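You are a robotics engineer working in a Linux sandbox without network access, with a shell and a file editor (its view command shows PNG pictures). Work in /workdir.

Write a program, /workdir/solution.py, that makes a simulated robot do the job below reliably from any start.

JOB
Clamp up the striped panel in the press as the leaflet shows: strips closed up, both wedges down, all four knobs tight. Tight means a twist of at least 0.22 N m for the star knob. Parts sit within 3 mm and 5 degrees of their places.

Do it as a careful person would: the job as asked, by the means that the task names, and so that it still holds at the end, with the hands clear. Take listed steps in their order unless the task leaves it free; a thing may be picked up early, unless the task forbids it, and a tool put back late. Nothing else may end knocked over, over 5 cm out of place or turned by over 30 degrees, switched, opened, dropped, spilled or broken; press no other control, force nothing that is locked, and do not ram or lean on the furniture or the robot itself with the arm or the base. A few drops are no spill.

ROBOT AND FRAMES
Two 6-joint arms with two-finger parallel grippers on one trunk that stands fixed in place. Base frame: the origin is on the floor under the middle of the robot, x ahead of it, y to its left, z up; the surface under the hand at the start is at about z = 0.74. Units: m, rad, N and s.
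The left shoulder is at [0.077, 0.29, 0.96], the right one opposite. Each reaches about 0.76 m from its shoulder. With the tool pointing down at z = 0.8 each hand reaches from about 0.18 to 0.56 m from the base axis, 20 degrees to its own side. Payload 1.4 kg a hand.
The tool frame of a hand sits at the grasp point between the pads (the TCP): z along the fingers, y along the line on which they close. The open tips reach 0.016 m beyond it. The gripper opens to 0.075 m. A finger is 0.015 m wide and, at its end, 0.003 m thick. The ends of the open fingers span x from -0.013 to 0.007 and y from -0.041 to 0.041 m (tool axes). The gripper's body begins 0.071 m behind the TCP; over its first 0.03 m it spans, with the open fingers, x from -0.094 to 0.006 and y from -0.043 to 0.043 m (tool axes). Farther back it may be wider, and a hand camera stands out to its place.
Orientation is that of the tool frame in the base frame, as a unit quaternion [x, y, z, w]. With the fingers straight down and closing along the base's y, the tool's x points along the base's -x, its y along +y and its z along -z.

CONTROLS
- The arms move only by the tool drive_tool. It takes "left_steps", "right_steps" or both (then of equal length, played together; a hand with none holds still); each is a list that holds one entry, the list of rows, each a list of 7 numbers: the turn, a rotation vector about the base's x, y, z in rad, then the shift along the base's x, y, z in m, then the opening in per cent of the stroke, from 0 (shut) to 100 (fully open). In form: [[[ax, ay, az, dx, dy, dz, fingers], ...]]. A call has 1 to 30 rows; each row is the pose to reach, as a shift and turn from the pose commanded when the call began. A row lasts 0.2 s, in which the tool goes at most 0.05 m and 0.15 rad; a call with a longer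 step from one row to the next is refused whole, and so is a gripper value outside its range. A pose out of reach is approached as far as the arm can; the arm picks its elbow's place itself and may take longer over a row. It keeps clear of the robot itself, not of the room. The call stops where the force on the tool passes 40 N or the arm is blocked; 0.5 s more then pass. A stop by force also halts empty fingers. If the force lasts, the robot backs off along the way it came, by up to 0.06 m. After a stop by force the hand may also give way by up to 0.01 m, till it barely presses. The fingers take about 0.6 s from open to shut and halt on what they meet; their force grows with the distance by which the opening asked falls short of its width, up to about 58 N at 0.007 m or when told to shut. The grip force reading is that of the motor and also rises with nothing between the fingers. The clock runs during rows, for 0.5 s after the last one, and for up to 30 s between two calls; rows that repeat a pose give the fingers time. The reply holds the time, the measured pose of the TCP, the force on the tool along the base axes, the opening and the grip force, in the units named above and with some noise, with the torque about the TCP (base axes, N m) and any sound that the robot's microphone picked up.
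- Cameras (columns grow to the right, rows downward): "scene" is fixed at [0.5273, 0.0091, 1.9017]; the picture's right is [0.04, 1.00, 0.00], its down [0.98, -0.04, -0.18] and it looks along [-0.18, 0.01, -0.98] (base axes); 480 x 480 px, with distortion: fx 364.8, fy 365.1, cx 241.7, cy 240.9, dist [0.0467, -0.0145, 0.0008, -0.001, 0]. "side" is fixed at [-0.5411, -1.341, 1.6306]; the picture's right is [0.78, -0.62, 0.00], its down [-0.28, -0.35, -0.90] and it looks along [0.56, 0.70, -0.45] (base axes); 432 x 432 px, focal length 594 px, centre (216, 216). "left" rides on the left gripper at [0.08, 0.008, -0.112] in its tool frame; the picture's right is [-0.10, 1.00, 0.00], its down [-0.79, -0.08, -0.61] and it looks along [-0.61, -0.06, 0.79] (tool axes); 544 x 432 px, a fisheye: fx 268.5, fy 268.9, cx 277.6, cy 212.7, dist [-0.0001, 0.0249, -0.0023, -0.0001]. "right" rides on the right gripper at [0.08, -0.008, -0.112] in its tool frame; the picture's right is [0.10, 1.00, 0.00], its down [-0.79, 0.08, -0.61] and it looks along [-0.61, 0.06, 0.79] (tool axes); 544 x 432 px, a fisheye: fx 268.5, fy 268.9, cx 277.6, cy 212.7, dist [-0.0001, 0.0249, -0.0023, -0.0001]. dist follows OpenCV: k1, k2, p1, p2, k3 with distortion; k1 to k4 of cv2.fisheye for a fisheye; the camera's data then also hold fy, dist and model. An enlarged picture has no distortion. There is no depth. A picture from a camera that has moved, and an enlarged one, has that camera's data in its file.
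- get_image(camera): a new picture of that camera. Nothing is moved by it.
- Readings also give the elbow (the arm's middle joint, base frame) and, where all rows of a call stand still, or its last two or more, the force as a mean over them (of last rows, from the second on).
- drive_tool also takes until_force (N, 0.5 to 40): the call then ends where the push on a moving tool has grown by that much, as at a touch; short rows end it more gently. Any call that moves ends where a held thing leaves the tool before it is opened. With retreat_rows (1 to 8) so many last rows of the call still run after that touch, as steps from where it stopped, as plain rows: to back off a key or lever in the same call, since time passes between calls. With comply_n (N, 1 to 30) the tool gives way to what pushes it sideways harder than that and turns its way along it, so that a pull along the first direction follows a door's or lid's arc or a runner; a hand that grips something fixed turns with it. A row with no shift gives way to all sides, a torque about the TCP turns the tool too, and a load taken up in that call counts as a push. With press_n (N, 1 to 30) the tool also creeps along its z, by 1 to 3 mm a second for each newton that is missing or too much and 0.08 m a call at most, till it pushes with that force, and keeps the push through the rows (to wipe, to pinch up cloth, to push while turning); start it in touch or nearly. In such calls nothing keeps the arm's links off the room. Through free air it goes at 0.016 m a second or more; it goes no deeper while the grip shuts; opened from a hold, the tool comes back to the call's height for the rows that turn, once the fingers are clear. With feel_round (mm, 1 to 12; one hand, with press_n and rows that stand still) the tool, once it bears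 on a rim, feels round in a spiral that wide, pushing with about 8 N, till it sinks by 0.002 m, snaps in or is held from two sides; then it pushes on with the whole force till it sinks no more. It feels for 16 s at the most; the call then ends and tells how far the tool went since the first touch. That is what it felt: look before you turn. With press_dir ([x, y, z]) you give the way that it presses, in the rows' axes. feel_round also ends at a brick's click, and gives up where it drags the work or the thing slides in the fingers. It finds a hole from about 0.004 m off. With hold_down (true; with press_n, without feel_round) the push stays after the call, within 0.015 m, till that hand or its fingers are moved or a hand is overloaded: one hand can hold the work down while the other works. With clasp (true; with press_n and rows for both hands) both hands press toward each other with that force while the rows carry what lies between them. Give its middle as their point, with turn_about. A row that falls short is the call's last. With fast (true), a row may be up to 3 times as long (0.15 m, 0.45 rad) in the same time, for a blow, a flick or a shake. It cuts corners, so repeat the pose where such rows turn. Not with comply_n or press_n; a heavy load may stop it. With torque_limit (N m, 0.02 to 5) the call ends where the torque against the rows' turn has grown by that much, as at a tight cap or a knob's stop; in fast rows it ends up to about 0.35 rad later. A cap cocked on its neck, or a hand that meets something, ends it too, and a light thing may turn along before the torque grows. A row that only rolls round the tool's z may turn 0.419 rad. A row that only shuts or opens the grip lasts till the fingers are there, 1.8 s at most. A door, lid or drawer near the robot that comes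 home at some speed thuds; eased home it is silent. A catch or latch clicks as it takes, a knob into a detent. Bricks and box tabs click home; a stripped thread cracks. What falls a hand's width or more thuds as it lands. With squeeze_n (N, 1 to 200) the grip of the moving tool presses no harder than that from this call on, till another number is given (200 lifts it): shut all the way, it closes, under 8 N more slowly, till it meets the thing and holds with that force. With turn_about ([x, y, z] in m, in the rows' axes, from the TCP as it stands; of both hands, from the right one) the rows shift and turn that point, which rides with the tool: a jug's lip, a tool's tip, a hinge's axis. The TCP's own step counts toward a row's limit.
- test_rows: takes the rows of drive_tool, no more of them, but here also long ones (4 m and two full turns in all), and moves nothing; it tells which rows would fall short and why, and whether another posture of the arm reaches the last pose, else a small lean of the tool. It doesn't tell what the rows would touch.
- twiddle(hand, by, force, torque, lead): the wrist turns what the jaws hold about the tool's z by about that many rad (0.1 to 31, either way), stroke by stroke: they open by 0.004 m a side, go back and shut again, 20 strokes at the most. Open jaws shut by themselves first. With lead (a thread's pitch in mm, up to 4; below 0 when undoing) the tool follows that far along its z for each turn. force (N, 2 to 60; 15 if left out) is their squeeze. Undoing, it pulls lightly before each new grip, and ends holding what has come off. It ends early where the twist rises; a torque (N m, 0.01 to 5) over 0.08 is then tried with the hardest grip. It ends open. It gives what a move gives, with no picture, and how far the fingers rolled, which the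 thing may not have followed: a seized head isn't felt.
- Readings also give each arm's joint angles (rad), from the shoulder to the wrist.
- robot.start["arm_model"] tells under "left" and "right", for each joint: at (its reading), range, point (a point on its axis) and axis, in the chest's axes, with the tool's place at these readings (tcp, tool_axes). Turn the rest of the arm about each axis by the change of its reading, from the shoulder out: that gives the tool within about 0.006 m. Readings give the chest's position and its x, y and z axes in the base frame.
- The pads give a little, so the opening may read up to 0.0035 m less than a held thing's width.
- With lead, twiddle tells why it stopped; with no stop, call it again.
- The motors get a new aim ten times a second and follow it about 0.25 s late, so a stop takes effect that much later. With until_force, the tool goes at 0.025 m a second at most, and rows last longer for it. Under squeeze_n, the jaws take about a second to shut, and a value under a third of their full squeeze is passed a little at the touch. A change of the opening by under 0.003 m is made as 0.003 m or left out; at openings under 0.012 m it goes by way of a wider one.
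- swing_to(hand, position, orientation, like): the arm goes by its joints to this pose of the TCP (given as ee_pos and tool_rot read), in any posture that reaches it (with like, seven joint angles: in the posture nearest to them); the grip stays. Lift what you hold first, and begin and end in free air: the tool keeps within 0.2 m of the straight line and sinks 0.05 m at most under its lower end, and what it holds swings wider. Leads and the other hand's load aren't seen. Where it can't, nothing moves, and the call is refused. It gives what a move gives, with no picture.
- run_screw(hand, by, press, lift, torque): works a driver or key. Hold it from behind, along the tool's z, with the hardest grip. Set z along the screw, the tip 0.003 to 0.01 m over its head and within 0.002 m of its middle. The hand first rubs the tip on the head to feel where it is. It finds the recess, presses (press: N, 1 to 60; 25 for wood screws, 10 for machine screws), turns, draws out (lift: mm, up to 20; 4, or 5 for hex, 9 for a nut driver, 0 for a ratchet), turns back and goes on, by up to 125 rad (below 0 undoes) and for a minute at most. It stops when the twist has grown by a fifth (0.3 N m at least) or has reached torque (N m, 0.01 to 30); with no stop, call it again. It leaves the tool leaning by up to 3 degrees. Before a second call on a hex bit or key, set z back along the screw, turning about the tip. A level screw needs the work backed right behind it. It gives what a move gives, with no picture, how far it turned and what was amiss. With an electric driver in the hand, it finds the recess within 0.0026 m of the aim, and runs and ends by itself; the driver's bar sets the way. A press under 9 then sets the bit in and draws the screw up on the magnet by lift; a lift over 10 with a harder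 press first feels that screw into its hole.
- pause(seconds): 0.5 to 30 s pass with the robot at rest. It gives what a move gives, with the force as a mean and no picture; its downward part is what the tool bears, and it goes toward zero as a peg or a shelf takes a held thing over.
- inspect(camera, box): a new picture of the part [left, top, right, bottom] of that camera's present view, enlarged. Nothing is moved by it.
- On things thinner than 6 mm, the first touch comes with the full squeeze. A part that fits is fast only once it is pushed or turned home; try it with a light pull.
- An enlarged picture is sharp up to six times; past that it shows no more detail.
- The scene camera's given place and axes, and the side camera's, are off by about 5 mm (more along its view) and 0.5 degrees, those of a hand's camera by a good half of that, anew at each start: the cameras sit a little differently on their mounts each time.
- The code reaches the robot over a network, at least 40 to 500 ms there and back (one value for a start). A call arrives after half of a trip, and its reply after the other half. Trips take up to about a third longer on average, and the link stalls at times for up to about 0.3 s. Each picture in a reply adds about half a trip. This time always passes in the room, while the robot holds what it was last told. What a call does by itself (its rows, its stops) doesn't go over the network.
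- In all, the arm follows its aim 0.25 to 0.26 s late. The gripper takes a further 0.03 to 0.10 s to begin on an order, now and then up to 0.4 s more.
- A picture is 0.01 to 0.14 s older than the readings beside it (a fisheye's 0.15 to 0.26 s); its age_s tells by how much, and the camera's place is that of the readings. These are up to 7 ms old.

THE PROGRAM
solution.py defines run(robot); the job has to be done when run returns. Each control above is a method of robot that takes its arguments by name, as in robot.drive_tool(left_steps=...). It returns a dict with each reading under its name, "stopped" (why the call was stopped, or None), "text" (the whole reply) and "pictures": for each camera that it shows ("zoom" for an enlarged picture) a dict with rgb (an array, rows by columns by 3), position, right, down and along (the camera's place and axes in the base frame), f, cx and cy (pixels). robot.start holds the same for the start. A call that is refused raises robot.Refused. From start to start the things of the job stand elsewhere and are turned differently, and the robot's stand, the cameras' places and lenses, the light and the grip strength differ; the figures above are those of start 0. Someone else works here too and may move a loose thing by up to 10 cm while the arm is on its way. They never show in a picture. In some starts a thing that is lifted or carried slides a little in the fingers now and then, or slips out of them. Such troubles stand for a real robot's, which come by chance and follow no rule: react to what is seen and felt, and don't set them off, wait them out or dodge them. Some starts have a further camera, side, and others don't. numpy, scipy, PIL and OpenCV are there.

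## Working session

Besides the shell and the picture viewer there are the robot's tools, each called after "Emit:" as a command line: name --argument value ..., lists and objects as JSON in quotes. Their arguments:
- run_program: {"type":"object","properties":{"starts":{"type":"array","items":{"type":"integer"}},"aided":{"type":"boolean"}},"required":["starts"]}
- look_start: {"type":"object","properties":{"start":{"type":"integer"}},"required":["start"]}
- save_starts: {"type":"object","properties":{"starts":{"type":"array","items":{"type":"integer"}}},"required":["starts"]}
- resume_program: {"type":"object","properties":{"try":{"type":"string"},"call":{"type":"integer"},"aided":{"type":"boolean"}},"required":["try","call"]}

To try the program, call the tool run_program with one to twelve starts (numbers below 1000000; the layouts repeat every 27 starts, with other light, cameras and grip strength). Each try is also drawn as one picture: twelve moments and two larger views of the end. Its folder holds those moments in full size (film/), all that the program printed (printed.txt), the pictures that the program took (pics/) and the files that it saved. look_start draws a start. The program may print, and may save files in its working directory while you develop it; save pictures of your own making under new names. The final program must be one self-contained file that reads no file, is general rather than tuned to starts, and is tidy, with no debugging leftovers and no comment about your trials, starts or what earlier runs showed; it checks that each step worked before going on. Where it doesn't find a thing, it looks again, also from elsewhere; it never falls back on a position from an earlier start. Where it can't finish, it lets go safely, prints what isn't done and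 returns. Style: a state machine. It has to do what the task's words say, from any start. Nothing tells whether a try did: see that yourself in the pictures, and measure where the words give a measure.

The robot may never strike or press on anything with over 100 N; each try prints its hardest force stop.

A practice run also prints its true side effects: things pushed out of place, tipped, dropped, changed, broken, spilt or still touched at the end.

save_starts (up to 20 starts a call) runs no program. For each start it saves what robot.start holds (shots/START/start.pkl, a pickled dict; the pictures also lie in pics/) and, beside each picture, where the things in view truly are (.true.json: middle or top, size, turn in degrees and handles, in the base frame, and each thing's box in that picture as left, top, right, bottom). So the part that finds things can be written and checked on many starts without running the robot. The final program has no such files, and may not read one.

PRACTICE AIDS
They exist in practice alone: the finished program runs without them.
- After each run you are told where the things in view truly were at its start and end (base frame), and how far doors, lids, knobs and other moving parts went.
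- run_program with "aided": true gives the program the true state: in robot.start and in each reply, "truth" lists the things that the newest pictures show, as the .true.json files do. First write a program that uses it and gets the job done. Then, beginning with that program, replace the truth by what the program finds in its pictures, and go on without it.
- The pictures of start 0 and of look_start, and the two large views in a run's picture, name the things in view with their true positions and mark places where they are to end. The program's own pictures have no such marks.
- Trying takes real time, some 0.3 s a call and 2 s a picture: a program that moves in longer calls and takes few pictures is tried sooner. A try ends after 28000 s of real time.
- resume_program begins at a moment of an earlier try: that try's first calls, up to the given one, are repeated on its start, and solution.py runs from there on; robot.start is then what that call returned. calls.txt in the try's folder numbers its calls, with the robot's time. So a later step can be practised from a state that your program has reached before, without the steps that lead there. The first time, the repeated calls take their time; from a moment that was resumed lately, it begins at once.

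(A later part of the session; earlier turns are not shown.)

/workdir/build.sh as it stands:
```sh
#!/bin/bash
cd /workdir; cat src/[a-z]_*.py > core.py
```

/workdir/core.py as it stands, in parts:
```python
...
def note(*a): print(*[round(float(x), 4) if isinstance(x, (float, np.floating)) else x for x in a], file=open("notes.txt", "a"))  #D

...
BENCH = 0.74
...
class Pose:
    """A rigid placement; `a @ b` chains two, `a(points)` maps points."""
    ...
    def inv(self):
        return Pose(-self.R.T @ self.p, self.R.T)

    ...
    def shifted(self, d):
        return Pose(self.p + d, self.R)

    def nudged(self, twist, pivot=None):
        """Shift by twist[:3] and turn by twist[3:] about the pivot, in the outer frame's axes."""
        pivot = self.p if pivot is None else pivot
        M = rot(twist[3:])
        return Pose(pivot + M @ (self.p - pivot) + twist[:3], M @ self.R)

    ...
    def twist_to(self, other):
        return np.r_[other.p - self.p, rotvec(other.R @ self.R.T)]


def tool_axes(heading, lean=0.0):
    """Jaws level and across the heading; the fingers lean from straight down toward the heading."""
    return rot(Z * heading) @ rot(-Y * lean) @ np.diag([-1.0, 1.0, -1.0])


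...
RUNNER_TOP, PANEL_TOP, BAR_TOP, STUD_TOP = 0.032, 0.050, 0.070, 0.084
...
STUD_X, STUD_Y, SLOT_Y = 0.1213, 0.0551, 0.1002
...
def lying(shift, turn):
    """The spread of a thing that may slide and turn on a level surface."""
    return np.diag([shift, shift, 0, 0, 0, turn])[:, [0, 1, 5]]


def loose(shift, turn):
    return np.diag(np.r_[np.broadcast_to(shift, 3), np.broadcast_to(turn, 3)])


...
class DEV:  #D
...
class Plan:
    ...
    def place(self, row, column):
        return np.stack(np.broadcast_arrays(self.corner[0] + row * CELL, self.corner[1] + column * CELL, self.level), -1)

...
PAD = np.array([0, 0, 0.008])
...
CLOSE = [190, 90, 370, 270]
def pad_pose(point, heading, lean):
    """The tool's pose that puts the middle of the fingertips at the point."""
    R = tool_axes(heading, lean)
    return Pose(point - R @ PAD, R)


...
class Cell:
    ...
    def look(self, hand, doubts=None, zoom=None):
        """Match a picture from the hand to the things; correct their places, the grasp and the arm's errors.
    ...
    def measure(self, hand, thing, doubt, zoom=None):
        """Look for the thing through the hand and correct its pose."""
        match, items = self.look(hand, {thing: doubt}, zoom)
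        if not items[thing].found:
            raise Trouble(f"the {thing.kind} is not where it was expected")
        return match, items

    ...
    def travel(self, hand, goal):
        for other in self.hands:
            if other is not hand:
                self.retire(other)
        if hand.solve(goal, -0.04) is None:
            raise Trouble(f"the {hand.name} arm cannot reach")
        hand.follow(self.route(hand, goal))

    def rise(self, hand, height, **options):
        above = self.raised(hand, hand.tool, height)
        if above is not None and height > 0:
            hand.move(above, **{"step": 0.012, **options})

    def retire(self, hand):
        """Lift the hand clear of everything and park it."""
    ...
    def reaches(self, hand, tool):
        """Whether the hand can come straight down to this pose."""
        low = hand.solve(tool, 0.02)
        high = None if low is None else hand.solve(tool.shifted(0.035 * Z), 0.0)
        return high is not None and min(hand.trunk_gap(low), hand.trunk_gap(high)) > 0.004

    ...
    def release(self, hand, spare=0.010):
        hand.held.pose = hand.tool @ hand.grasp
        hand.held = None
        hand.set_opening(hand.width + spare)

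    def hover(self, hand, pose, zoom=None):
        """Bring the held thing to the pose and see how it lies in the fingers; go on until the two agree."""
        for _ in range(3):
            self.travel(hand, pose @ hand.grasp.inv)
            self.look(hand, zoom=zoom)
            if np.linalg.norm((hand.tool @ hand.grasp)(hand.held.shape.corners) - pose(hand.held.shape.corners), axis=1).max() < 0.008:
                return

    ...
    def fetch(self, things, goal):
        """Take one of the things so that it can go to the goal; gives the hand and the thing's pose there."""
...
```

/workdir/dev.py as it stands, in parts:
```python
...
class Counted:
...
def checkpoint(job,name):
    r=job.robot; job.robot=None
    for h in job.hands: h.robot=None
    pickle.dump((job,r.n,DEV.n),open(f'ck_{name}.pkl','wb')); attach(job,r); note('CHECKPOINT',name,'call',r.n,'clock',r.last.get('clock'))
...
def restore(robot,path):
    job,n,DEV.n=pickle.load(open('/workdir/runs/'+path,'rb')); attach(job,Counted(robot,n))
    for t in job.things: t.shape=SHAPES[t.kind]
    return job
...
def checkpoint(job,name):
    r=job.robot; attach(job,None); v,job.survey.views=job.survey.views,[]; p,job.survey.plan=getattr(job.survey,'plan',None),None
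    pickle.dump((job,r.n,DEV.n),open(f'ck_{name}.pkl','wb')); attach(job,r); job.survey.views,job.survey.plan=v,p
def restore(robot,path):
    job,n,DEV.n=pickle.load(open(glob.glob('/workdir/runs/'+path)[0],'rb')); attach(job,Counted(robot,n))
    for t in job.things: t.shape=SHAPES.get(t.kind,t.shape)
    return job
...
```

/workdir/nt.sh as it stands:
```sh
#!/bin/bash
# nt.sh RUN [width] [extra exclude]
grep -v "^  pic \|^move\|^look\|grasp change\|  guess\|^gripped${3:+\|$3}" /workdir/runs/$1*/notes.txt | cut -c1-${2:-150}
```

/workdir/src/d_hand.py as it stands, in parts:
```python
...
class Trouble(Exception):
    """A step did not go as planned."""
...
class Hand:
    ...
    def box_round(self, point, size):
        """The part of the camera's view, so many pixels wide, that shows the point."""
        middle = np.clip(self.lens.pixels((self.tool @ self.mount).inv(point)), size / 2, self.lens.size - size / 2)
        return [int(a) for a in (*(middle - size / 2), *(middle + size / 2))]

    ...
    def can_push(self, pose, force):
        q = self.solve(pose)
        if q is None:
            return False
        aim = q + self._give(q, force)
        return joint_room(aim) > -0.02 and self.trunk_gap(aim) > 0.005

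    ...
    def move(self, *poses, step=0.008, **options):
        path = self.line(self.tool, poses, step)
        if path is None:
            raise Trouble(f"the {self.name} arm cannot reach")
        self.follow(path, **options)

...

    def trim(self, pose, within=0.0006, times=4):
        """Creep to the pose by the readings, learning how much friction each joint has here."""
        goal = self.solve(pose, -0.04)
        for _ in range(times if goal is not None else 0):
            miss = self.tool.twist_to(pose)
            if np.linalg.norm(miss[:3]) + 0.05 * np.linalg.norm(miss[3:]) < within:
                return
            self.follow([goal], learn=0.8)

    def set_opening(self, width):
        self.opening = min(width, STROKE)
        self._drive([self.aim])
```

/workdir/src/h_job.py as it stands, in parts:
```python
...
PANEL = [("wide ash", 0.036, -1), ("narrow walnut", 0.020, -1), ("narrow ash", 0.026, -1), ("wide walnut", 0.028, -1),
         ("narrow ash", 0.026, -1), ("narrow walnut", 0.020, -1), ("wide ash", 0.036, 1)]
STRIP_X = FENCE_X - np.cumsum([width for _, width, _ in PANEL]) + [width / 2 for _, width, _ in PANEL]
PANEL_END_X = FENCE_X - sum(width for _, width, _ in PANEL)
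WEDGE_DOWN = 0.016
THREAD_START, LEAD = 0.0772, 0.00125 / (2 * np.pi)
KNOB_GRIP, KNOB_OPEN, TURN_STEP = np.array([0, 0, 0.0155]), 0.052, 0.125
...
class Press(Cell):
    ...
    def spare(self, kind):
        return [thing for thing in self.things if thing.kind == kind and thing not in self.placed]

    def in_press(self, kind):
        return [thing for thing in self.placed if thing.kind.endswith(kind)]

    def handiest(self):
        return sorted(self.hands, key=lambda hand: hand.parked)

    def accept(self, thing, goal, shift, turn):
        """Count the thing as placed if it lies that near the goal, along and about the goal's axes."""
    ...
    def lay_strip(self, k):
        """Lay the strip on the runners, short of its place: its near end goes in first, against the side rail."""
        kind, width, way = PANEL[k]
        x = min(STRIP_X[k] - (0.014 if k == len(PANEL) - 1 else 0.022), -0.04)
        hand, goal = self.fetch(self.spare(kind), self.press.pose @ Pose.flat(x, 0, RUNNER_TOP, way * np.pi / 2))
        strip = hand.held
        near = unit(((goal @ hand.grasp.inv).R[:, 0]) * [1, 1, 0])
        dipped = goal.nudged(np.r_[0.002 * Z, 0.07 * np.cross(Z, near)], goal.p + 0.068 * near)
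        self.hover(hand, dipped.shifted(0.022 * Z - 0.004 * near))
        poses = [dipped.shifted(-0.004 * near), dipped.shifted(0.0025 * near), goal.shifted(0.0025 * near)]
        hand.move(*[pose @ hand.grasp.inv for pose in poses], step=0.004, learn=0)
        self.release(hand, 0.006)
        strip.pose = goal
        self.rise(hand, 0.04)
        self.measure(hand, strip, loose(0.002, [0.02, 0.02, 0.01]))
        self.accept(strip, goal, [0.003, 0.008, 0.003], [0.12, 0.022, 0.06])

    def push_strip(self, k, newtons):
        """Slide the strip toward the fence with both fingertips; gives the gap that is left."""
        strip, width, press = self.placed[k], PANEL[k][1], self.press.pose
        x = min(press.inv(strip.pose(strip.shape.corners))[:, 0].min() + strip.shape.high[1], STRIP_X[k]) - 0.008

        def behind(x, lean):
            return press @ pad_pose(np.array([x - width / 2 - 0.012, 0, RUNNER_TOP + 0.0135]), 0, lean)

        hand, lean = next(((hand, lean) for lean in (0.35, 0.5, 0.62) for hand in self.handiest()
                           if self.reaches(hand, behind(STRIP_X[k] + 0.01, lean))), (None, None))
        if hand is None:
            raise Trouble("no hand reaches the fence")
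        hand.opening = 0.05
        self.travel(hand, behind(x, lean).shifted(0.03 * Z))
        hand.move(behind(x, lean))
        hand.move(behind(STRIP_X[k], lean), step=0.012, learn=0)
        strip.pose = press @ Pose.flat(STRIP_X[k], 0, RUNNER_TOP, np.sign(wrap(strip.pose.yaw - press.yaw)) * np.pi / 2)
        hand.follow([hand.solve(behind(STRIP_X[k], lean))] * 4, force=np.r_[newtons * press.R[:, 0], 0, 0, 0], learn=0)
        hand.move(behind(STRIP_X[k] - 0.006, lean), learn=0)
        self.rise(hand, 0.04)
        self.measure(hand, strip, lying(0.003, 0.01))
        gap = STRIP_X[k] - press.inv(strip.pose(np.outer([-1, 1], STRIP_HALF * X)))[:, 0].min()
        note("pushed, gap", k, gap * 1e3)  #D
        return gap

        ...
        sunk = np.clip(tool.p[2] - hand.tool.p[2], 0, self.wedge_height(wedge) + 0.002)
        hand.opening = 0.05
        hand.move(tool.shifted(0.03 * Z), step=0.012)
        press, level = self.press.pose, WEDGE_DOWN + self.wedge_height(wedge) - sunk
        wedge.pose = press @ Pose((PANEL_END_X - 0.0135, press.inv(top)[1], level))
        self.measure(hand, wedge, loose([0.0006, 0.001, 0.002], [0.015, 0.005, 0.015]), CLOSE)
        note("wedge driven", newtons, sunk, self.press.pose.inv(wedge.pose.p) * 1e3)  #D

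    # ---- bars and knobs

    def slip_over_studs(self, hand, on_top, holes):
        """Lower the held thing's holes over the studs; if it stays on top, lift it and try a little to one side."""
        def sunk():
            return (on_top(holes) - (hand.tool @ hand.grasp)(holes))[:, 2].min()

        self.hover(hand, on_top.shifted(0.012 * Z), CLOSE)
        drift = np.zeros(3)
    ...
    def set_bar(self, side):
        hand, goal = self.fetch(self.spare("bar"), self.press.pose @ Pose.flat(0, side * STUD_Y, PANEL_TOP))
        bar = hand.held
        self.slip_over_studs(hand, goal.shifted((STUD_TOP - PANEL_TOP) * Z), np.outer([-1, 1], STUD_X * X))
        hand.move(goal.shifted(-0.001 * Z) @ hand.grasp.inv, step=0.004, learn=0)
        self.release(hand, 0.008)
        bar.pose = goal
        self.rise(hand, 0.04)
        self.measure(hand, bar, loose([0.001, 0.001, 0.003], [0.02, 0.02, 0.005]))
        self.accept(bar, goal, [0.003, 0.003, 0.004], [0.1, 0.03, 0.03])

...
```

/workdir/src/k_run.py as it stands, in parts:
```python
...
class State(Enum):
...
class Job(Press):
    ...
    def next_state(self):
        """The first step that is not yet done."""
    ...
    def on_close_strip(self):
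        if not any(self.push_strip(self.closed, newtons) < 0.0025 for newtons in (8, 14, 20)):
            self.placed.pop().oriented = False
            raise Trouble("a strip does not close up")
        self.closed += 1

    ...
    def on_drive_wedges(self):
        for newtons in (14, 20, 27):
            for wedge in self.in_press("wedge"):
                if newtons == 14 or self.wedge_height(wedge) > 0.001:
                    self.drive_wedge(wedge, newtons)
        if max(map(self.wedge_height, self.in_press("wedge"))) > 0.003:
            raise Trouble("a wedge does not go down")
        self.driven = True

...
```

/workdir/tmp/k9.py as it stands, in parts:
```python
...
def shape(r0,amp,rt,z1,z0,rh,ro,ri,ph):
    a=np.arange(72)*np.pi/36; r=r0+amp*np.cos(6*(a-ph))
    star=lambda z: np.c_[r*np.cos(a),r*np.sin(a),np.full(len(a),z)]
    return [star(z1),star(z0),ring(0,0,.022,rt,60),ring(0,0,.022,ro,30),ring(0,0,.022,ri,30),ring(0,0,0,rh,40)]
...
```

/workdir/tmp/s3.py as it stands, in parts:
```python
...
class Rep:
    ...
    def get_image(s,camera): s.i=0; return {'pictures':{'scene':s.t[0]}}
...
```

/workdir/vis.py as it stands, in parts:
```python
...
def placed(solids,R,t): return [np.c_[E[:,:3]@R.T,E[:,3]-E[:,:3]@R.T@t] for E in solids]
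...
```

```bash
cd /workdir; cp -r src tmp/src_v1; python - <<'E'
import re
s=open('src/h_job.py').read()
a=s.index('    def push_strip'); b=s.index('    # ---- bars and knobs')
new='''    def push_strip(self, k):
        """Slide the strip and those ahead of it toward the fence, in strokes; the last of the way is left to the wedges."""
        strip, width, press = self.placed[k], PANEL[k][1], self.press.pose
        start = min(press.inv(strip.pose(strip.shape.corners))[:, 0].min() + strip.shape.high[1], STRIP_X[k]) - 0.008

        def behind(x, lean):
            return press @ pad_pose(np.array([x - width / 2 - 0.012, 0, RUNNER_TOP + 0.0135]), 0, lean)

        hand, lean = next(((hand, lean) for lean in (0.35, 0.5, 0.62) for hand in self.handiest()
                           if self.reaches(hand, behind(STRIP_X[k] + 0.01, lean))), (None, None))
        if hand is None:
            raise Trouble("no hand reaches the fence")
        hand.opening = 0.05
        self.travel(hand, behind(start, lean).shifted(0.03 * Z))
        hand.move(behind(start, lean))
        aim = behind(STRIP_X[k] - SLACK[k] - 0.0015, lean)
        for _ in range(8):
            hand.move(aim, step=0.008, learn=0)
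            short = max(STRIP_X[k] - press.inv(hand.tool(PAD))[0] - 0.012 - width / 2, 0)
            hand.move(aim.shifted(-0.012 * press.R[:, 0]), step=0.012, learn=0)
            for other, x in zip(self.placed, STRIP_X):
                other.pose = other.pose.shifted(max(x - short - press.inv(other.pose.p)[0], 0) * press.R[:, 0])
            _, items = self.look(hand, {other: lying(0.002, 0.008) for other in self.placed})
            if not items[strip].found:
                raise Trouble(f"the {strip.kind} is not where it was expected")
            right, left = self.slack(k)
            note("pushed", k, "short", short * 1e3, np.array([self.slack(j) for j in range(k + 1)]).ravel() * 1e3)  #D
            if max(right, left) < SLACK[k] + 0.001:
                break
            skew_by = np.clip((right - left) / (2 * SLOT_Y), -0.015, 0.015)
            aim = aim.nudged(np.r_[0.7 * max((right + left) / 2 - SLACK[k], 0) * press.R[:, 0], 0.7 * skew_by * Z], aim(PAD))
        self.rise(hand, 0.04)
        return max(self.slack(k)) < SLACK[k] + 0.002

    def slack(self, k):
        """How far the strip lies short of its place, at the right and at the left wedge."""
        ends = self.press.pose.inv(self.placed[k].pose(np.outer([-1, 1], SLOT_Y * X)))
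        return STRIP_X[k] - ends[np.argsort(ends[:, 1]), 0]

    # ---- wedges

    def wedge_place(self, side, above=0.0):
        """A wedge's pose against its block, that far above its place."""
        return self.press.pose @ Pose((WEDGE_X - WEDGE_SLOPE * above, side * SLOT_Y, WEDGE_DOWN + above))

    def wedge_height(self, wedge):
        return wedge.pose(wedge.shape.high * Z)[2] - wedge.shape.high[2] - BENCH - WEDGE_DOWN

    def sight_wedge(self, hand, wedge, doubt):
        """Measure how far the wedge stands above its place."""
        spread = loose([0.0002, 0.001, doubt], [0.015, 0.003, 0.004])
        spread[:3, 2] -= WEDGE_SLOPE * doubt * self.press.pose.R[:, 0]
        self.measure(hand, wedge, spread, hand.box_round(wedge.middle, 180))
        return self.wedge_height(wedge)

    def set_wedge(self, side):
        """Hang the wedge's thin end into the middle of its slot and let it slide down."""
        hand, goal = self.fetch(self.spare("wedge"), self.wedge_place(side, 0.016))
        wedge = hand.held
        slack = np.clip(self.slack(len(PANEL) - 1)[int(side > 0)], 0, 0.004)
        entry = self.press.pose @ Pose(((BLOCK_X + PANEL_END_X - slack) / 2 - 0.0035, side * SLOT_Y, PANEL_TOP + 0.004))
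        self.hover(hand, entry.shifted(0.012 * Z), CLOSE)
        drift = np.zeros(3)
        for attempt in range(10):
            aim = entry.shifted(-drift)
            hand.move(aim.shifted(0.012 * Z) @ hand.grasp.inv, step=0.006, learn=0)
            hand.move(aim @ hand.grasp.inv, step=0.004, learn=0)
            self.look(hand, zoom=CLOSE)
            miss = ((hand.tool @ hand.grasp).p - entry.p) * [1, 1, 0]
            drift += 0.6 * miss
            note("  wedge miss", miss * 1e3, (hand.tool @ hand.grasp).twist_to(entry)[2:] * 1e3)  #D
            if np.abs(miss).max() < 0.0008 + 0.0002 * attempt:
                hand.move(aim.shifted(-0.014 * Z) @ hand.grasp.inv, step=0.004, learn=0)
                self.look(hand, zoom=CLOSE)
                note("  wedge in", self.press.pose.inv((hand.tool @ hand.grasp).p) * 1e3)  #D
                if (hand.tool @ hand.grasp).p[2] < BENCH + BLOCK_TOP - 0.003:
                    break
        else:
            raise Trouble("a wedge does not enter its slot")
        self.release(hand, 0.008)
        wedge.pose = self.wedge_place(side, 0.006)
        self.rise(hand, 0.025)
        self.sight_wedge(hand, wedge, 0.006)
        self.accept(wedge, self.wedge_place(side, self.wedge_height(wedge)), [0.003, 0.004, 0.003], [0.1, 0.1, 0.1])

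    def tap_wedge(self, wedge, height):
        """Tap the wedge down with the fingertips, a little deeper each time, until it stands no higher than that."""
        top = wedge.pose((0.001, 0, 0.045))
        poses = [Pose(top, tool_axes(heading, lean)) @ Pose((0, 0, -0.0155)) for lean in (0.05, 0.2, -0.1, 0.35) for heading in (0, -0.4, 0.4)]
        hand, tool = next(((hand, tool) for tool in poses for hand in self.handiest()
                           if self.reaches(hand, tool) and hand.can_push(tool, np.r_[-15 * Z, 0, 0, 0])), (None, None))
        if hand is None:
            raise Trouble("no hand can tap a wedge")
        hand.opening = 0.016
        self.travel(hand, tool.shifted(0.016 * Z))
        first = now = self.sight_wedge(hand, wedge, 0.002)
        depth = -0.001
        while now > height:
            if depth > first - now + 0.04:
                raise Trouble("a wedge does not go down")
            hand.move(tool.shifted(-depth * Z), tool.shifted(-depth * Z), tool.shifted((0.016 + now - first) * Z), step=0.008, learn=0)
            before, now = now, self.sight_wedge(hand, wedge, 0.0015)
            note("  tap", depth * 1e3, "->", now * 1e3, self.press.pose.inv(wedge.pose.p)[:2] * 1e3)  #D
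            depth += np.clip(0.3 * now, 0.0007, 0.002) * (1 if before - now < 0.002 else 0.5)
        self.rise(hand, 0.02)

'''
s=s[:a]+new+s[b:]
s=s.replace("WEDGE_DOWN = 0.016\n","SLACK = np.array([9, 8, 7, 6, 5, 4, 2.4]) * 1e-3\nWEDGE_X, WEDGE_DOWN, WEDGE_SLOPE = -0.0984, 0.0228, 0.007 / 0.045\nBLOCK_X, BLOCK_TOP = -0.1085, 0.047\n")
s=s.replace("x = min(STRIP_X[k] - (0.014 if k == len(PANEL) - 1 else 0.022), -0.04)","x = min(STRIP_X[k] - (0.018 if k == len(PANEL) - 1 else 0.026), -0.04)")
s=s.replace("hand.move(goal.shifted(-0.001 * Z) @ hand.grasp.inv, step=0.004, learn=0)\n        self.release(hand, 0.008)\n        bar","hand.move(goal.shifted(0.003 * Z) @ hand.grasp.inv, step=0.004, learn=0)\n        self.release(hand, 0.008)\n        bar")
open('src/h_job.py','w').write(s)
s=open('src/k_run.py').read()
s=s.replace("if not any(self.push_strip(self.closed, newtons) < 0.0025 for newtons in (8, 14, 20)):","if not self.push_strip(self.closed):")
a=s.index('        for newtons in (14, 20, 27)'); b=s.index('        self.driven = True')
s=s[:a]+'''        for height in (0.005, 0.001):
            for wedge in self.in_press("wedge"):
                if self.wedge_height(wedge) > height:
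                    self.tap_wedge(wedge, height)
'''+s[b:]
open('src/k_run.py','w').write(s)
s=open('src/d_hand.py').read()
a=s.index('    def trim'); b=s.index('    def set_opening')
open('src/d_hand.py','w').write(s[:a]+s[b:])
E
./build.sh; cat >> dev.py <<'E'
def rep(job,tag=''):
    T=job.robot.get_image(camera='scene').get('truth',[]); o=job.press.pose.p; o=np.array([.415+.05*round((o[0]-.415)/.05),-.07+.05*round((o[1]+.07)/.05),.74])
    note('TRUTH',tag,' '.join('%s%s'%(t['name'].split()[-1][:2],np.round((t['centre']-o)*1e3).astype(int).tolist()) for t in sorted(T,key=lambda t:(t['name'].split()[-1],-t['centre'][0])) if t['centre'][2]>.77 and abs(t['centre']-o)[:2].max()<.15).replace(', ',','))
class Halt(Exception): pass
def hook(job,state):
    checkpoint(job,job.robot.n)
    if state is State.RECOVER:
        for h in job.hands:
            if not h.parked: job.robot.get_image(camera=h.name)
        job.robot.get_image(camera='scene')
    if state.name in getattr(DEV,'report',()): rep(job)
    if state.name in getattr(DEV,'halt',()):
        for h in job.hands: job.retire(h)
        rep(job); raise Halt
DEV.hook=staticmethod(hook)
E
cat > tmp/main_dev.py <<'E'
import sys; sys.path.insert(0,'/workdir')
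from dev import *
def run(robot):
    f='/workdir/tmp/resume.txt'; DEV.halt=open('/workdir/tmp/halt.txt').read().split(); DEV.report=['DRIVE_WEDGES','SET_BAR','CHECK']
    with suppress(Halt):
        if os.path.exists(f):
            path,*state=open(f).read().split(); os.remove(f); job=restore(robot,path); job.troubles=[]
            job.run(State[state[0]] if state else job.next_state())
        else: Job(Counted(robot)).run()
E
cp tmp/main_dev.py solution.py; echo START_KNOB > tmp/halt.txt; echo 031_start3/ck_47.pkl > tmp/resume.txt; grep STATE runs/031*/notes.txt | head -6
```

```text
STATE SURVEY 0 0.0
STATE CALIBRATE 11 2.9
STATE CALIBRATE 18 30.3
STATE LAY_STRIP 28 58.6
STATE CLOSE_STRIP 47 97.8
STATE LAY_STRIP 54 112.3
```

Emit:
resume_program --try "031_start3" --call 47 --aided true

```text
start 3: the program ran to its end; ended at 705 s after 374 calls; force stops 0; side effects: none; picture: runs/040_start3/film.png
truly, at the start (base frame, m): wide ash strip middle [0.475, 0.296, 0.749], turned 0.0 degrees; narrow walnut strip middle [0.465, 0.482, 0.749], turned 175.0 degrees; narrow ash strip middle [0.489, -0.21, 0.749], turned 0.0 degrees; wide walnut strip middle [0.475, -0.271, 0.749], turned -1.0 degrees; narrow ash strip middle [0.482, 0.235, 0.749], turned 0.0 degrees; narrow walnut strip middle [0.45, 0.16, 0.749], turned -1.0 degrees; wide ash strip middle [0.475, 0.419, 0.749], turned -180.0 degrees; press wedge middle [0.706, -0.332, 0.763], turned 164.0 degrees; oak clamping bar middle [0.485, -0.336, 0.75], turned -90.0 degrees; press wedge middle [0.635, -0.465, 0.763], turned -31.0 degrees; oak clamping bar middle [0.485, -0.394, 0.75], turned -90.0 degrees; star knob middle [0.314, -0.353, 0.751], turned 82.0 degrees; star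 knob middle [0.422, -0.491, 0.751], turned -149.0 degrees; star knob middle [0.334, -0.455, 0.751], turned -92.0 degrees; star knob middle [0.692, -0.403, 0.751], turned -127.0 degrees; model divider middle [0.395, -0.623, 0.8], turned -90.0 degrees
truly, at the end (base frame, m): wide ash strip middle [0.605, -0.021, 0.781], turned -90.0 degrees; narrow walnut strip middle [0.477, -0.02, 0.781], turned 90.0 degrees; narrow ash strip middle [0.5, -0.02, 0.781], turned 90.0 degrees; wide walnut strip middle [0.527, -0.021, 0.781], turned 90.0 degrees; narrow ash strip middle [0.554, -0.02, 0.781], turned -90.0 degrees; narrow walnut strip middle [0.577, -0.021, 0.781], turned -90.0 degrees; wide ash strip middle [0.449, -0.021, 0.781], turned 90.0 degrees; press wedge middle [0.417, -0.12, 0.783], turned -90.0 degrees; oak clamping bar middle [0.515, 0.035, 0.8], turned -90.0 degrees; press wedge middle [0.418, 0.08, 0.782], turned -90.0 degrees; oak clamping bar middle [0.514, -0.075, 0.8], turned -90.0 degrees; star knob middle [0.314, -0.353, 0.751], turned 82.0 degrees; star knob middle [0.422, -0.491, 0.751], turned -149.0 degrees; star knob middle [0.334, -0.455, 0.751], turned -92.0 degrees; star knob middle [0.692, -0.403, 0.751], turned -127.0 degrees; model divider middle [0.395, -0.623, 0.8], turned -90.0 degrees
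```

```bash
cd /workdir; cat runs/040*/printed.txt | tail -3; ./nt.sh 040 200 "^pick\|retry\|^FETCH\|GROOVE\|ratio"
```

```text
STATE CLOSE_STRIP 47 98.2
pushed 0 short 13.4871 [22.16 19.7 ]
pushed 0 short 2.8069 [8.52 7.52]
STATE LAY_STRIP 56 114.8
ACCEPT narrow walnut [ -1.43   1.61  -4.34  -0.6  -36.24  38.36]
TROUBLE the narrow walnut does not sit right
STATE RECOVER 67 135.8
STATE SURVEY 69 135.8
SURVEY [('press', 0), ('leaflet', 0), ('bar', 2.0), ('bar', 1.9), ('wide ash', 1.9), ('wide walnut', 1.9), ('narrow ash', 1.8), ('narrow ash', 1.7), ('narrow walnut', 1.2), ('knob', 1.8), ('knob', 1.7
STATE LAY_STRIP 81 148.4
TROUBLE a wide ash has been moved
STATE RECOVER 84 167.7
STATE SURVEY 86 167.7
SURVEY [('press', 0), ('leaflet', 0), ('bar', 2.0), ('bar', 1.9), ('wide ash', 1.9), ('wide walnut', 1.9), ('narrow ash', 1.8), ('narrow ash', 1.7), ('narrow walnut', 1.2), ('knob', 1.8), ('knob', 1.7
STATE LAY_STRIP 98 180.4
ACCEPT narrow walnut [ -0.28  -1.24  -0.18  -3.65   1.79 -13.66]
STATE CLOSE_STRIP 112 215.1
pushed 1 short 10.1103 [ 9.82  9.43 10.97  9.44]
pushed 1 short 5.7554 [  9.75  10.   -10.73  -7.56]
STATE LAY_STRIP 121 231.4
ACCEPT narrow ash [-0.01  1.88  1.9  -4.31  3.65 -3.19]
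STATE CLOSE_STRIP 135 263.3
pushed 2 short 10.6712 [  8.99   8.61 -10.3   -8.94  16.14  16.7 ]
pushed 2 short 5.4814 [  8.49   7.87 -11.21  -9.94   9.44  10.72]
pushed 2 short 3.754 [  8.06   7.52 -13.01 -12.18   7.95   8.93]
pushed 2 short 2.2169 [  9.19   8.09 -12.96 -12.47   7.67   8.15]
pushed 2 short 0.8629 [  6.84   5.01 -16.18 -16.36   5.2    4.98]
STATE LAY_STRIP 156 301.2
ACCEPT wide walnut [ -0.6   -1.49  -0.43   1.24   4.35 -14.63]
STATE CLOSE_STRIP 167 322.7
pushed 3 short 10.8954 [  8.86   7.12 -15.47 -15.81   7.94   7.4    9.75   6.76]
pushed 3 short 7.9956 [  9.55   7.47 -15.47 -15.81   7.5    7.44   7.2    5.89]
pushed 3 short 6.2179 [  9.33   6.99 -15.47 -15.81   7.51   7.32   7.18   5.91]
pushed 3 short 5.3243 [  9.07   6.36 -15.47 -15.81   7.26   6.99   5.45   5.79]
STATE LAY_STRIP 182 343.8
ACCEPT narrow ash [ 0.26 -0.52  1.15  2.4   9.27 -7.77]
STATE CLOSE_STRIP 194 365.7
pushed 4 short 8.1355 [  8.7    7.03 -14.1  -14.32   7.89   6.87   5.88   7.01  11.41   8.46]
pushed 4 short 5.6494 [ 10.8    9.15 -14.86 -15.11   9.09   8.38   3.21   4.2    8.97   7.94]
pushed 4 short 4.5612 [  8.32   6.68 -14.86 -15.11   7.14   6.77   2.32   2.78   6.59   5.7 ]
pushed 4 short 2.2394 [  7.25   5.65 -14.86 -15.11   5.85   5.66   2.01   2.47   5.04   2.84]
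STATE LAY_STRIP 209 385.7
ACCEPT narrow walnut [ 2.04 -1.85  0.05 -1.08 -2.26 -5.46]
STATE CLOSE_STRIP 222 414.1
pushed 5 short 7.3757 [  7.65   7.46 -14.86 -15.11   6.29   7.22   2.06   2.27   5.68   2.97   5.47   5.23]
pushed 5 short 4.3158 [  8.46   8.25 -14.86 -15.11   6.86   7.95   1.98   2.21   6.72   3.06   5.67   4.99]
pushed 5 short 4.7337 [  7.47   7.23 -14.86 -15.11   6.07   7.24   1.44   1.83   6.6    2.53   3.17   2.73]
STATE LAY_STRIP 234 431.4
ACCEPT wide ash [ 0.56 -5.56  1.84  9.42 -3.09  0.19]
STATE CLOSE_STRIP 248 458.9
pushed 6 short 6.8022 [  8.08   7.38 -14.86 -15.11   5.96   6.35   2.66   2.39   4.77   3.24   4.94   5.21   8.93   9.68]
pushed 6 short 2.0884 [ 10.05   8.95 -14.86 -15.11   5.66   6.08   2.22   1.96   5.09   3.05   2.12   2.47   5.01   5.93]
pushed 6 short 1.497 [  8.54   7.32 -14.86 -15.11   4.76   5.21   1.63   1.36   4.54   1.99   1.33   1.68   3.59   5.07]
pushed 6 short 1.9759 [  5.66   4.38 -14.86 -15.11   4.1    4.55   1.63   1.36   4.36   1.25   1.     1.23   3.04   4.51]
pushed 6 short 1.8408 [  8.65   7.26 -14.86 -15.11   4.65   5.14   1.63   1.36   5.22   1.57   1.15   1.47   3.05   4.88]
pushed 6 short 1.3886 [  8.58   6.78 -14.86 -15.11   4.49   5.01   1.52   1.26   5.31   1.02   0.9    1.13   2.9    4.34]
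pushed 6 short 1.5436 [  5.33   3.48 -14.86 -15.11   3.84   4.39   1.52   1.26   5.42   0.62   0.64   0.78   2.61   3.87]
pushed 6 short 1.9833 [  5.53   3.58 -14.86 -15.11   4.59   5.13   1.52   1.26   5.94   0.93   0.85   1.08   2.89   4.19]
STATE SET_WEDGE 275 490.6
  wedge miss [-0.85 -0.66 -0.  ] [ 1.46 -0.73 -3.84  4.97]
  wedge miss [ 0.12  0.76 -0.  ] [ 1.92 -1.51 -4.23 -2.78]
  wedge in [ -99.6  -101.87   39.44]
ACCEPT wedge [0.3  0.13 0.   5.78 1.78 0.68]
STATE SET_WEDGE 301 531.9
  wedge miss [1.73 2.31 0.  ] [-2.32  6.79  2.07 -0.1 ]
  wedge miss [-7.57 -2.32  0.  ] [  -0.43  -12.7  -148.08  -10.62]
  wedge miss [ 2.13  1.07 -0.  ] [  0.83  -6.86 -41.45  -9.49]
  wedge miss [ 6.97 -3.11 -0.  ] [  6.29  20.03 121.02  17.54]
  wedge miss [-2.96  1.65  0.  ] [-3.01 -2.44 -1.42  1.2 ]
  wedge miss [0.46 1.58 0.  ] [-4.08  0.73 26.24  0.34]
  wedge in [-101.24   99.96   37.07]
ACCEPT wedge [-0.54 -0.15  0.   -8.34 -3.24  5.11]
STATE DRIVE_WEDGES 354 605.1
TRUTH  st[90,-1,41] st[62,-1,41] st[39,0,41] st[12,-1,41] st[-15,0,41] st[-38,0,41] st[-66,-1,41] we[-97,100,42] we[-98,-100,43]
STATE SET_BAR 355 605.1
TRUTH  st[90,-1,41] st[62,-1,41] st[39,0,41] st[12,-1,41] st[-15,0,41] st[-38,0,41] st[-66,-1,41] we[-97,100,42] we[-98,-100,43]
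  sunk 4.807 [2.8 1.7 0.1]
  seen 2.6508
  sunk 4.4624 [ 2.9  0.9 -0.3]
  seen 3.6607
  sunk 1.508 [8.5 3.8 2.9]
  sunk 1.6478 [ 3.1  0.8 -0.1]
  sunk 1.3351 [7.  3.1 2.1]
  sunk 3.4891 [ 3.6  1.6 -1. ]
  sunk 7.5089 [ 5.4  1.9 -1. ]
  seen 5.848
ACCEPT bar [-0.49 -0.13  1.45  0.87  5.69 -1.91]
STATE SET_BAR 400 666.9
TRUTH  ba[-1,-55,60] st[90,-1,41] st[62,-1,41] st[39,0,41] st[12,-1,41] st[-15,0,41] st[-38,0,41] st[-66,-1,41] we[-97,100,42] we[-98,-100,43]
  sunk 8.47 [-2.3 -1.9  0.8]
  seen 8.2551
ACCEPT bar [-0.55 -0.86  0.78  2.63 -0.7   0.13]
STATE START_KNOB 417 694.3
TRUTH  ba[0,55,60] ba[-1,-55,60] st[90,-1,41] st[62,-1,41] st[39,0,41] st[12,-1,41] st[-15,0,41] st[-38,0,41] st[-66,-1,41] we[-97,100,42] we[-98,-100,43]
```

```bash
cd /workdir; cat > ov.py <<'E'
import sys,cv2,glob,numpy as np
d=glob.glob('/workdir/runs/'+sys.argv[1]+'*')[0]; H=int(sys.argv[2]); ims=[]
for a in sys.argv[3:]:
    im=cv2.imread(f'{d}/m{int(a.rstrip("zw")):03d}.jpg')
    if a[-1]=='z': im=im[:,816:]
    if a[-1]=='w': im=im[:648,:816]
    ims.append(cv2.resize(im,None,fx=H/im.shape[0],fy=H/im.shape[0],interpolation=cv2.INTER_AREA))
rows=[[]]
for im in ims:
    if sum(x.shape[1] for x in rows[-1])+im.shape[1]>1640 and rows[-1]: rows.append([])
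    rows[-1].append(im)
rows=[np.hstack(r) for r in rows]; W=max(r.shape[1] for r in rows)
cv2.imwrite('/workdir/tmp/a.jpg',np.vstack([np.pad(r,((0,0),(0,W-r.shape[1]),(0,0))) for r in rows]))
E
grep -v "^move\|  guess" runs/040*/notes.txt | cut -c1-230 | sed -n 1,22p; grep -n -B1 "pushed 1\|pushed 6 short 1.98" runs/040*/notes.txt | grep pic; grep -B3 "wedge miss" runs/040*/notes.txt | grep pic | tr '\n' ' '
```

```text
STATE CLOSE_STRIP 47 98.2
look left agree 0.8078 cam [ 0.67 -0.33 -0.64 -1.69 -3.47  0.48] [('press', 456, 0.84, 0.0), ('bar', 31, 0.91, 0.89), ('wide walnut', 42, 0.63, 0.66), ('wide ash', 166, 0.7, 0.25), ('narrow ash', 21, 1.0, 1.0), ('narrow ash', 19, 
  pic 12
pushed 0 short 13.4871 [22.16 19.7 ]
look left agree 0.753 cam [ 0.15 -0.09  0.11 -0.53 -0.9  -0.11] [('press', 462, 0.79, 0.0), ('bar', 22, 0.95, 0.96), ('wide walnut', 33, 0.66, 0.69), ('wide ash', 162, 0.59, 0.55), ('narrow ash', 19, 1.0, 1.0), ('narrow ash', 18, 
  pic 13
pushed 0 short 2.8069 [8.52 7.52]
STATE LAY_STRIP 56 114.8
FETCH narrow walnut left lean 0.15  cost 0.0 0.0 [0.45 0.17 0.74] direct
look left agree 0.8486 cam [ 0.27  3.08  0.81  1.49 -2.    2.74] [('press', 792, 0.85, 0.0), ('wide ash', 116, 0.78, 0.74), ('narrow walnut', 256, 0.84, 0.56), ('wide ash', 81, 0.94, 0.64), ('narrow ash', 124, 0.84, 0.62), ('narro
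  pic 14
pick narrow walnut seen off [-1.07 -0.66  0.    0.    0.   -5.27] 0.7
gripped narrow walnut 0.0272 0.028 off [1.13 1.02 0.43]
look left agree 0.7461 cam [-0.1  -0.42  0.44  3.11  1.1  -2.27] [('press', 619, 0.87, 0.0), ('wide ash', 190, 0.46, 0.44), ('narrow walnut', 210, 0.63, 0.25)]
  pic 15
  grasp change [  0.11   0.13   0.19 -10.06  10.87  -6.86]
  retry narrow walnut 0.4429 0.2496
look left agree 0.7749 cam [ 0.51  0.07  0.36 -0.35 -1.38 -0.09] [('press', 683, 0.88, 0.0), ('narrow walnut', 305, 0.76, 0.43), ('wide ash', 192, 0.41, 0.3), ('narrow ash', 21, 1.0, 1.0)]
  pic 16
ACCEPT narrow walnut [ -1.43   1.61  -4.34  -0.6  -36.24  38.36]
TROUBLE the narrow walnut does not sit right
STATE RECOVER 67 135.8
202-  pic 22
208-  pic 23
462-  pic 63
  pic 66   pic 67   pic 75   pic 76   pic 77   pic 78   pic 79   pic 80 
```

```bash
cd /workdir; python ov.py 040 640 12 16 23 63
```

```text
(no output)
```

View /workdir/tmp/a.jpg

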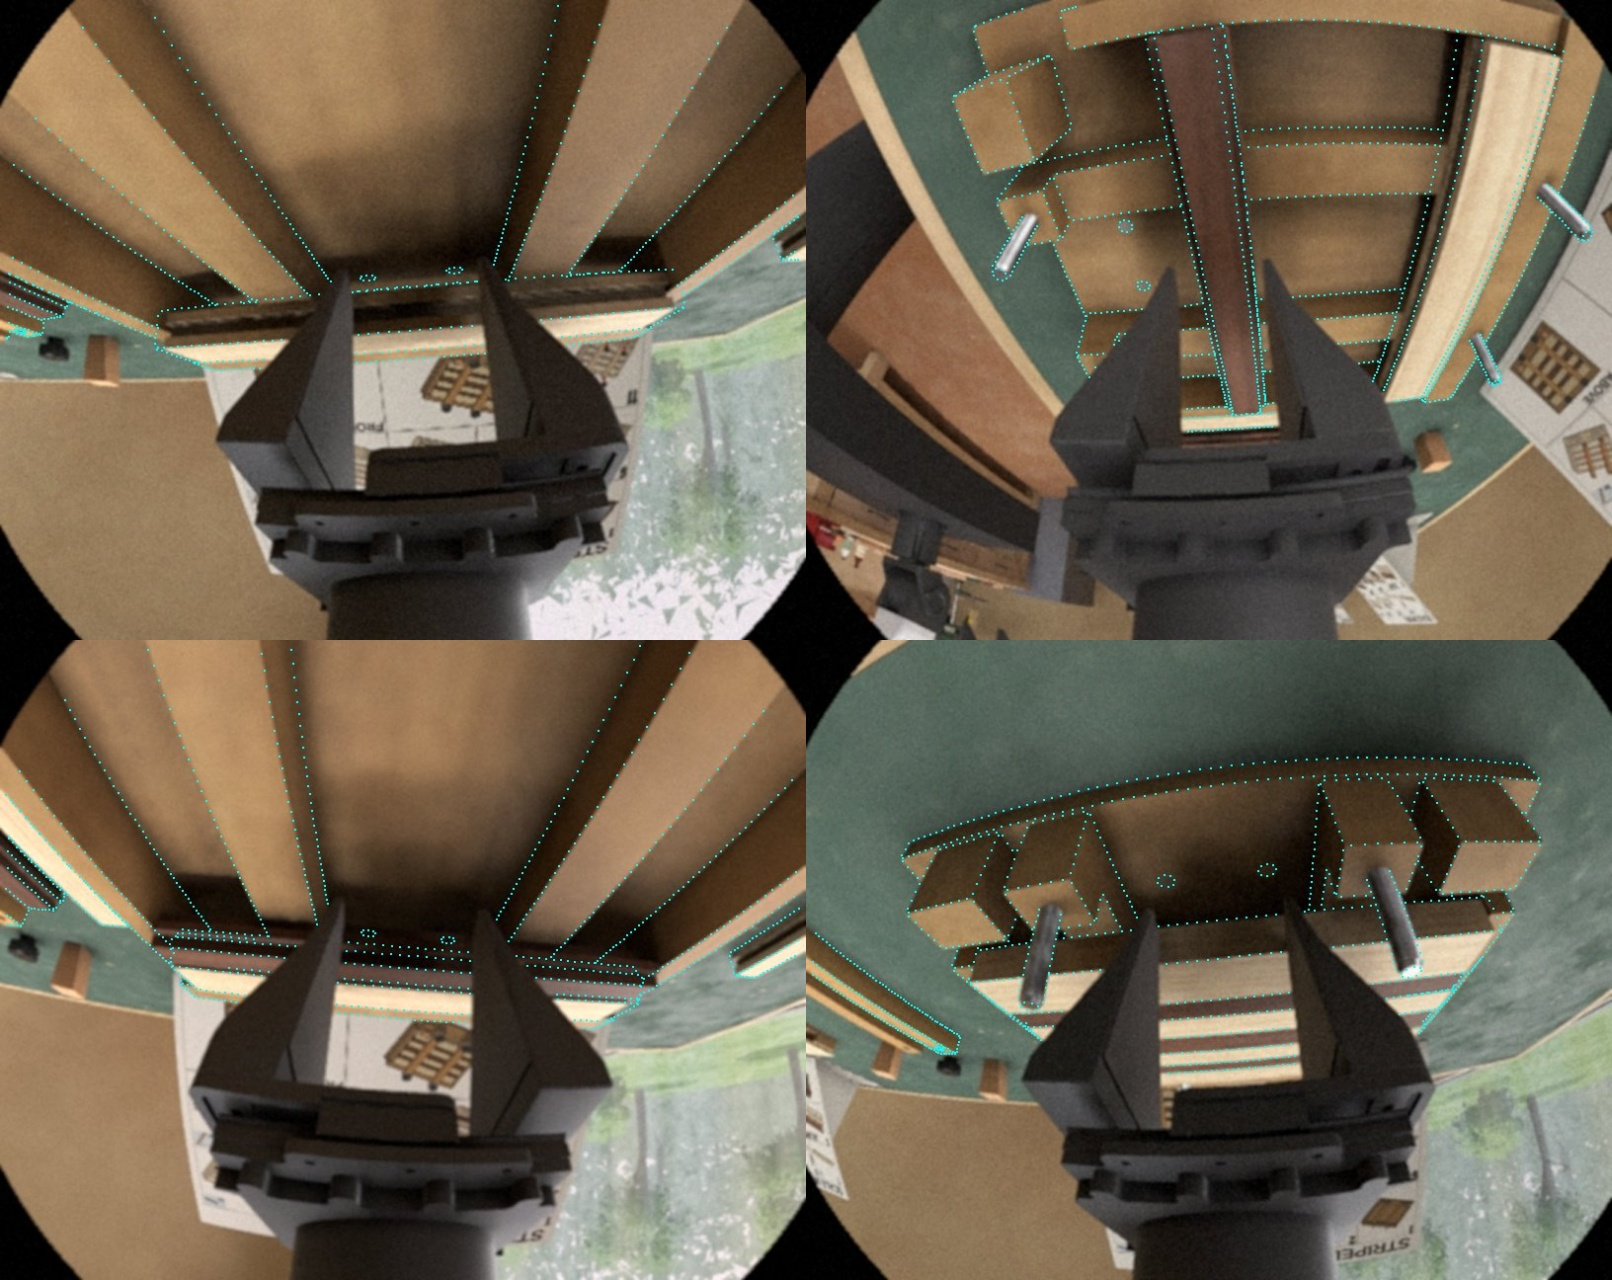

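```bash
cd /workdir; python ov.py 040 540 75z 76z 77z 78z 79z 80z; grep -A24 "pic 74" runs/040*/notes.txt | grep -v "^  pic" | cut -c1-150
```

```text
  grasp change [ 0.64 -0.2  -1.13  5.52 17.05  3.46]
move right 1 dq [ -1.26 -10.88  41.72 -24.47   2.28  -1.36] dp [-0.77 -2.39 -5.21] F [ 7.   6.1 -0.6] [-0.01  0.1   0.  ] w 0.0291
move right 2 dq [ 0.02 -1.09 -6.86  1.69 -0.25  0.43] dp [0.87 1.02 2.34] F [ 0.  -0.6  1.2] [-0.05  0.02  0.06] w 0.0291
  retry wedge 0.6915 0.0851
look right agree 0.882 cam [ 0.08  0.86  0.64  1.35 -0.31 -0.12] [('press', 660, 0.85, 0.0), ('narrow walnut', 68, 0.68, 0.15), ('wide ash', 95, 0.96,
  grasp change [-0.31 -0.39  1.11 13.23  2.61 -4.21]
  wedge miss [1.73 2.31 0.  ] [-2.32  6.79  2.07 -0.1 ]
move right 2 dq [  1.84  -6.46  20.28 -14.74  -2.03   0.84] dp [-1.27  0.58 -1.96] F [7.2 7.7 0.5] [-0.11  0.05 -0.02] w 0.0291
move right 3 dq [-0.15 -0.13  7.2  -5.66  2.38  0.68] dp [ 0.08 -0.58 -1.77] F [-0.4 -0.7  1. ] [ 0.05  0.03 -0.03] w 0.0291
  retry wedge 0.6458 0.0768
look right agree 0.8687 cam [-0.09 -0.61 -0.01 -1.46  0.53 -0.63] [('press', 636, 0.83, 0.0), ('narrow walnut', 62, 0.69, 0.03), ('wide ash', 91, 0.95
  grasp change [  5.6    0.61  -3.92 -17.33 148.6   -7.55]
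  wedge miss [-7.57 -2.32  0.  ] [  -0.43  -12.7  -148.08  -10.62]
move right 3 dq [ 1.15  4.6  -0.9   1.44 -1.12  1.49] dp [-0.98  0.15 -2.13] F [ 5.8  6.6 -0.7] [-0.01  0.08  0.06] w 0.0291
move right 3 dq [ 1.08 -1.55  5.76 -8.2  -1.1  -3.9 ] dp [-0.15  0.77 -0.59] F [2.8 4.3 1.2] [-0.02  0.09  0.02] w 0.0291
  retry wedge 0.5833 0.1499
look right agree 0.8648 cam [-0.13 -0.3  -0.34 -1.46  0.65  0.31] [('press', 629, 0.85, 0.0), ('narrow walnut', 20, 0.1, 0.13), ('wide ash', 104, 0.97
  grasp change [ 0.93  0.19 -0.64 -5.72 43.11 -1.82]
  wedge miss [ 2.13  1.07 -0.  ] [  0.83  -6.86 -41.45  -9.49]
move right 3 dq [ 0.52  7.04  0.17 -4.2  -0.82  2.99] dp [-0.18  0.53 -3.44] F [ 4.6  5.  -0.5] [-0.01  0.1   0.02] w 0.0291
move right 3 dq [ 0.43 -2.43 14.87 -9.21  0.87 -1.81] dp [-1.17 -1.31 -2.67] F [3.9 4.8 0.7] [-0.04  0.12 -0.02] w 0.0291
```

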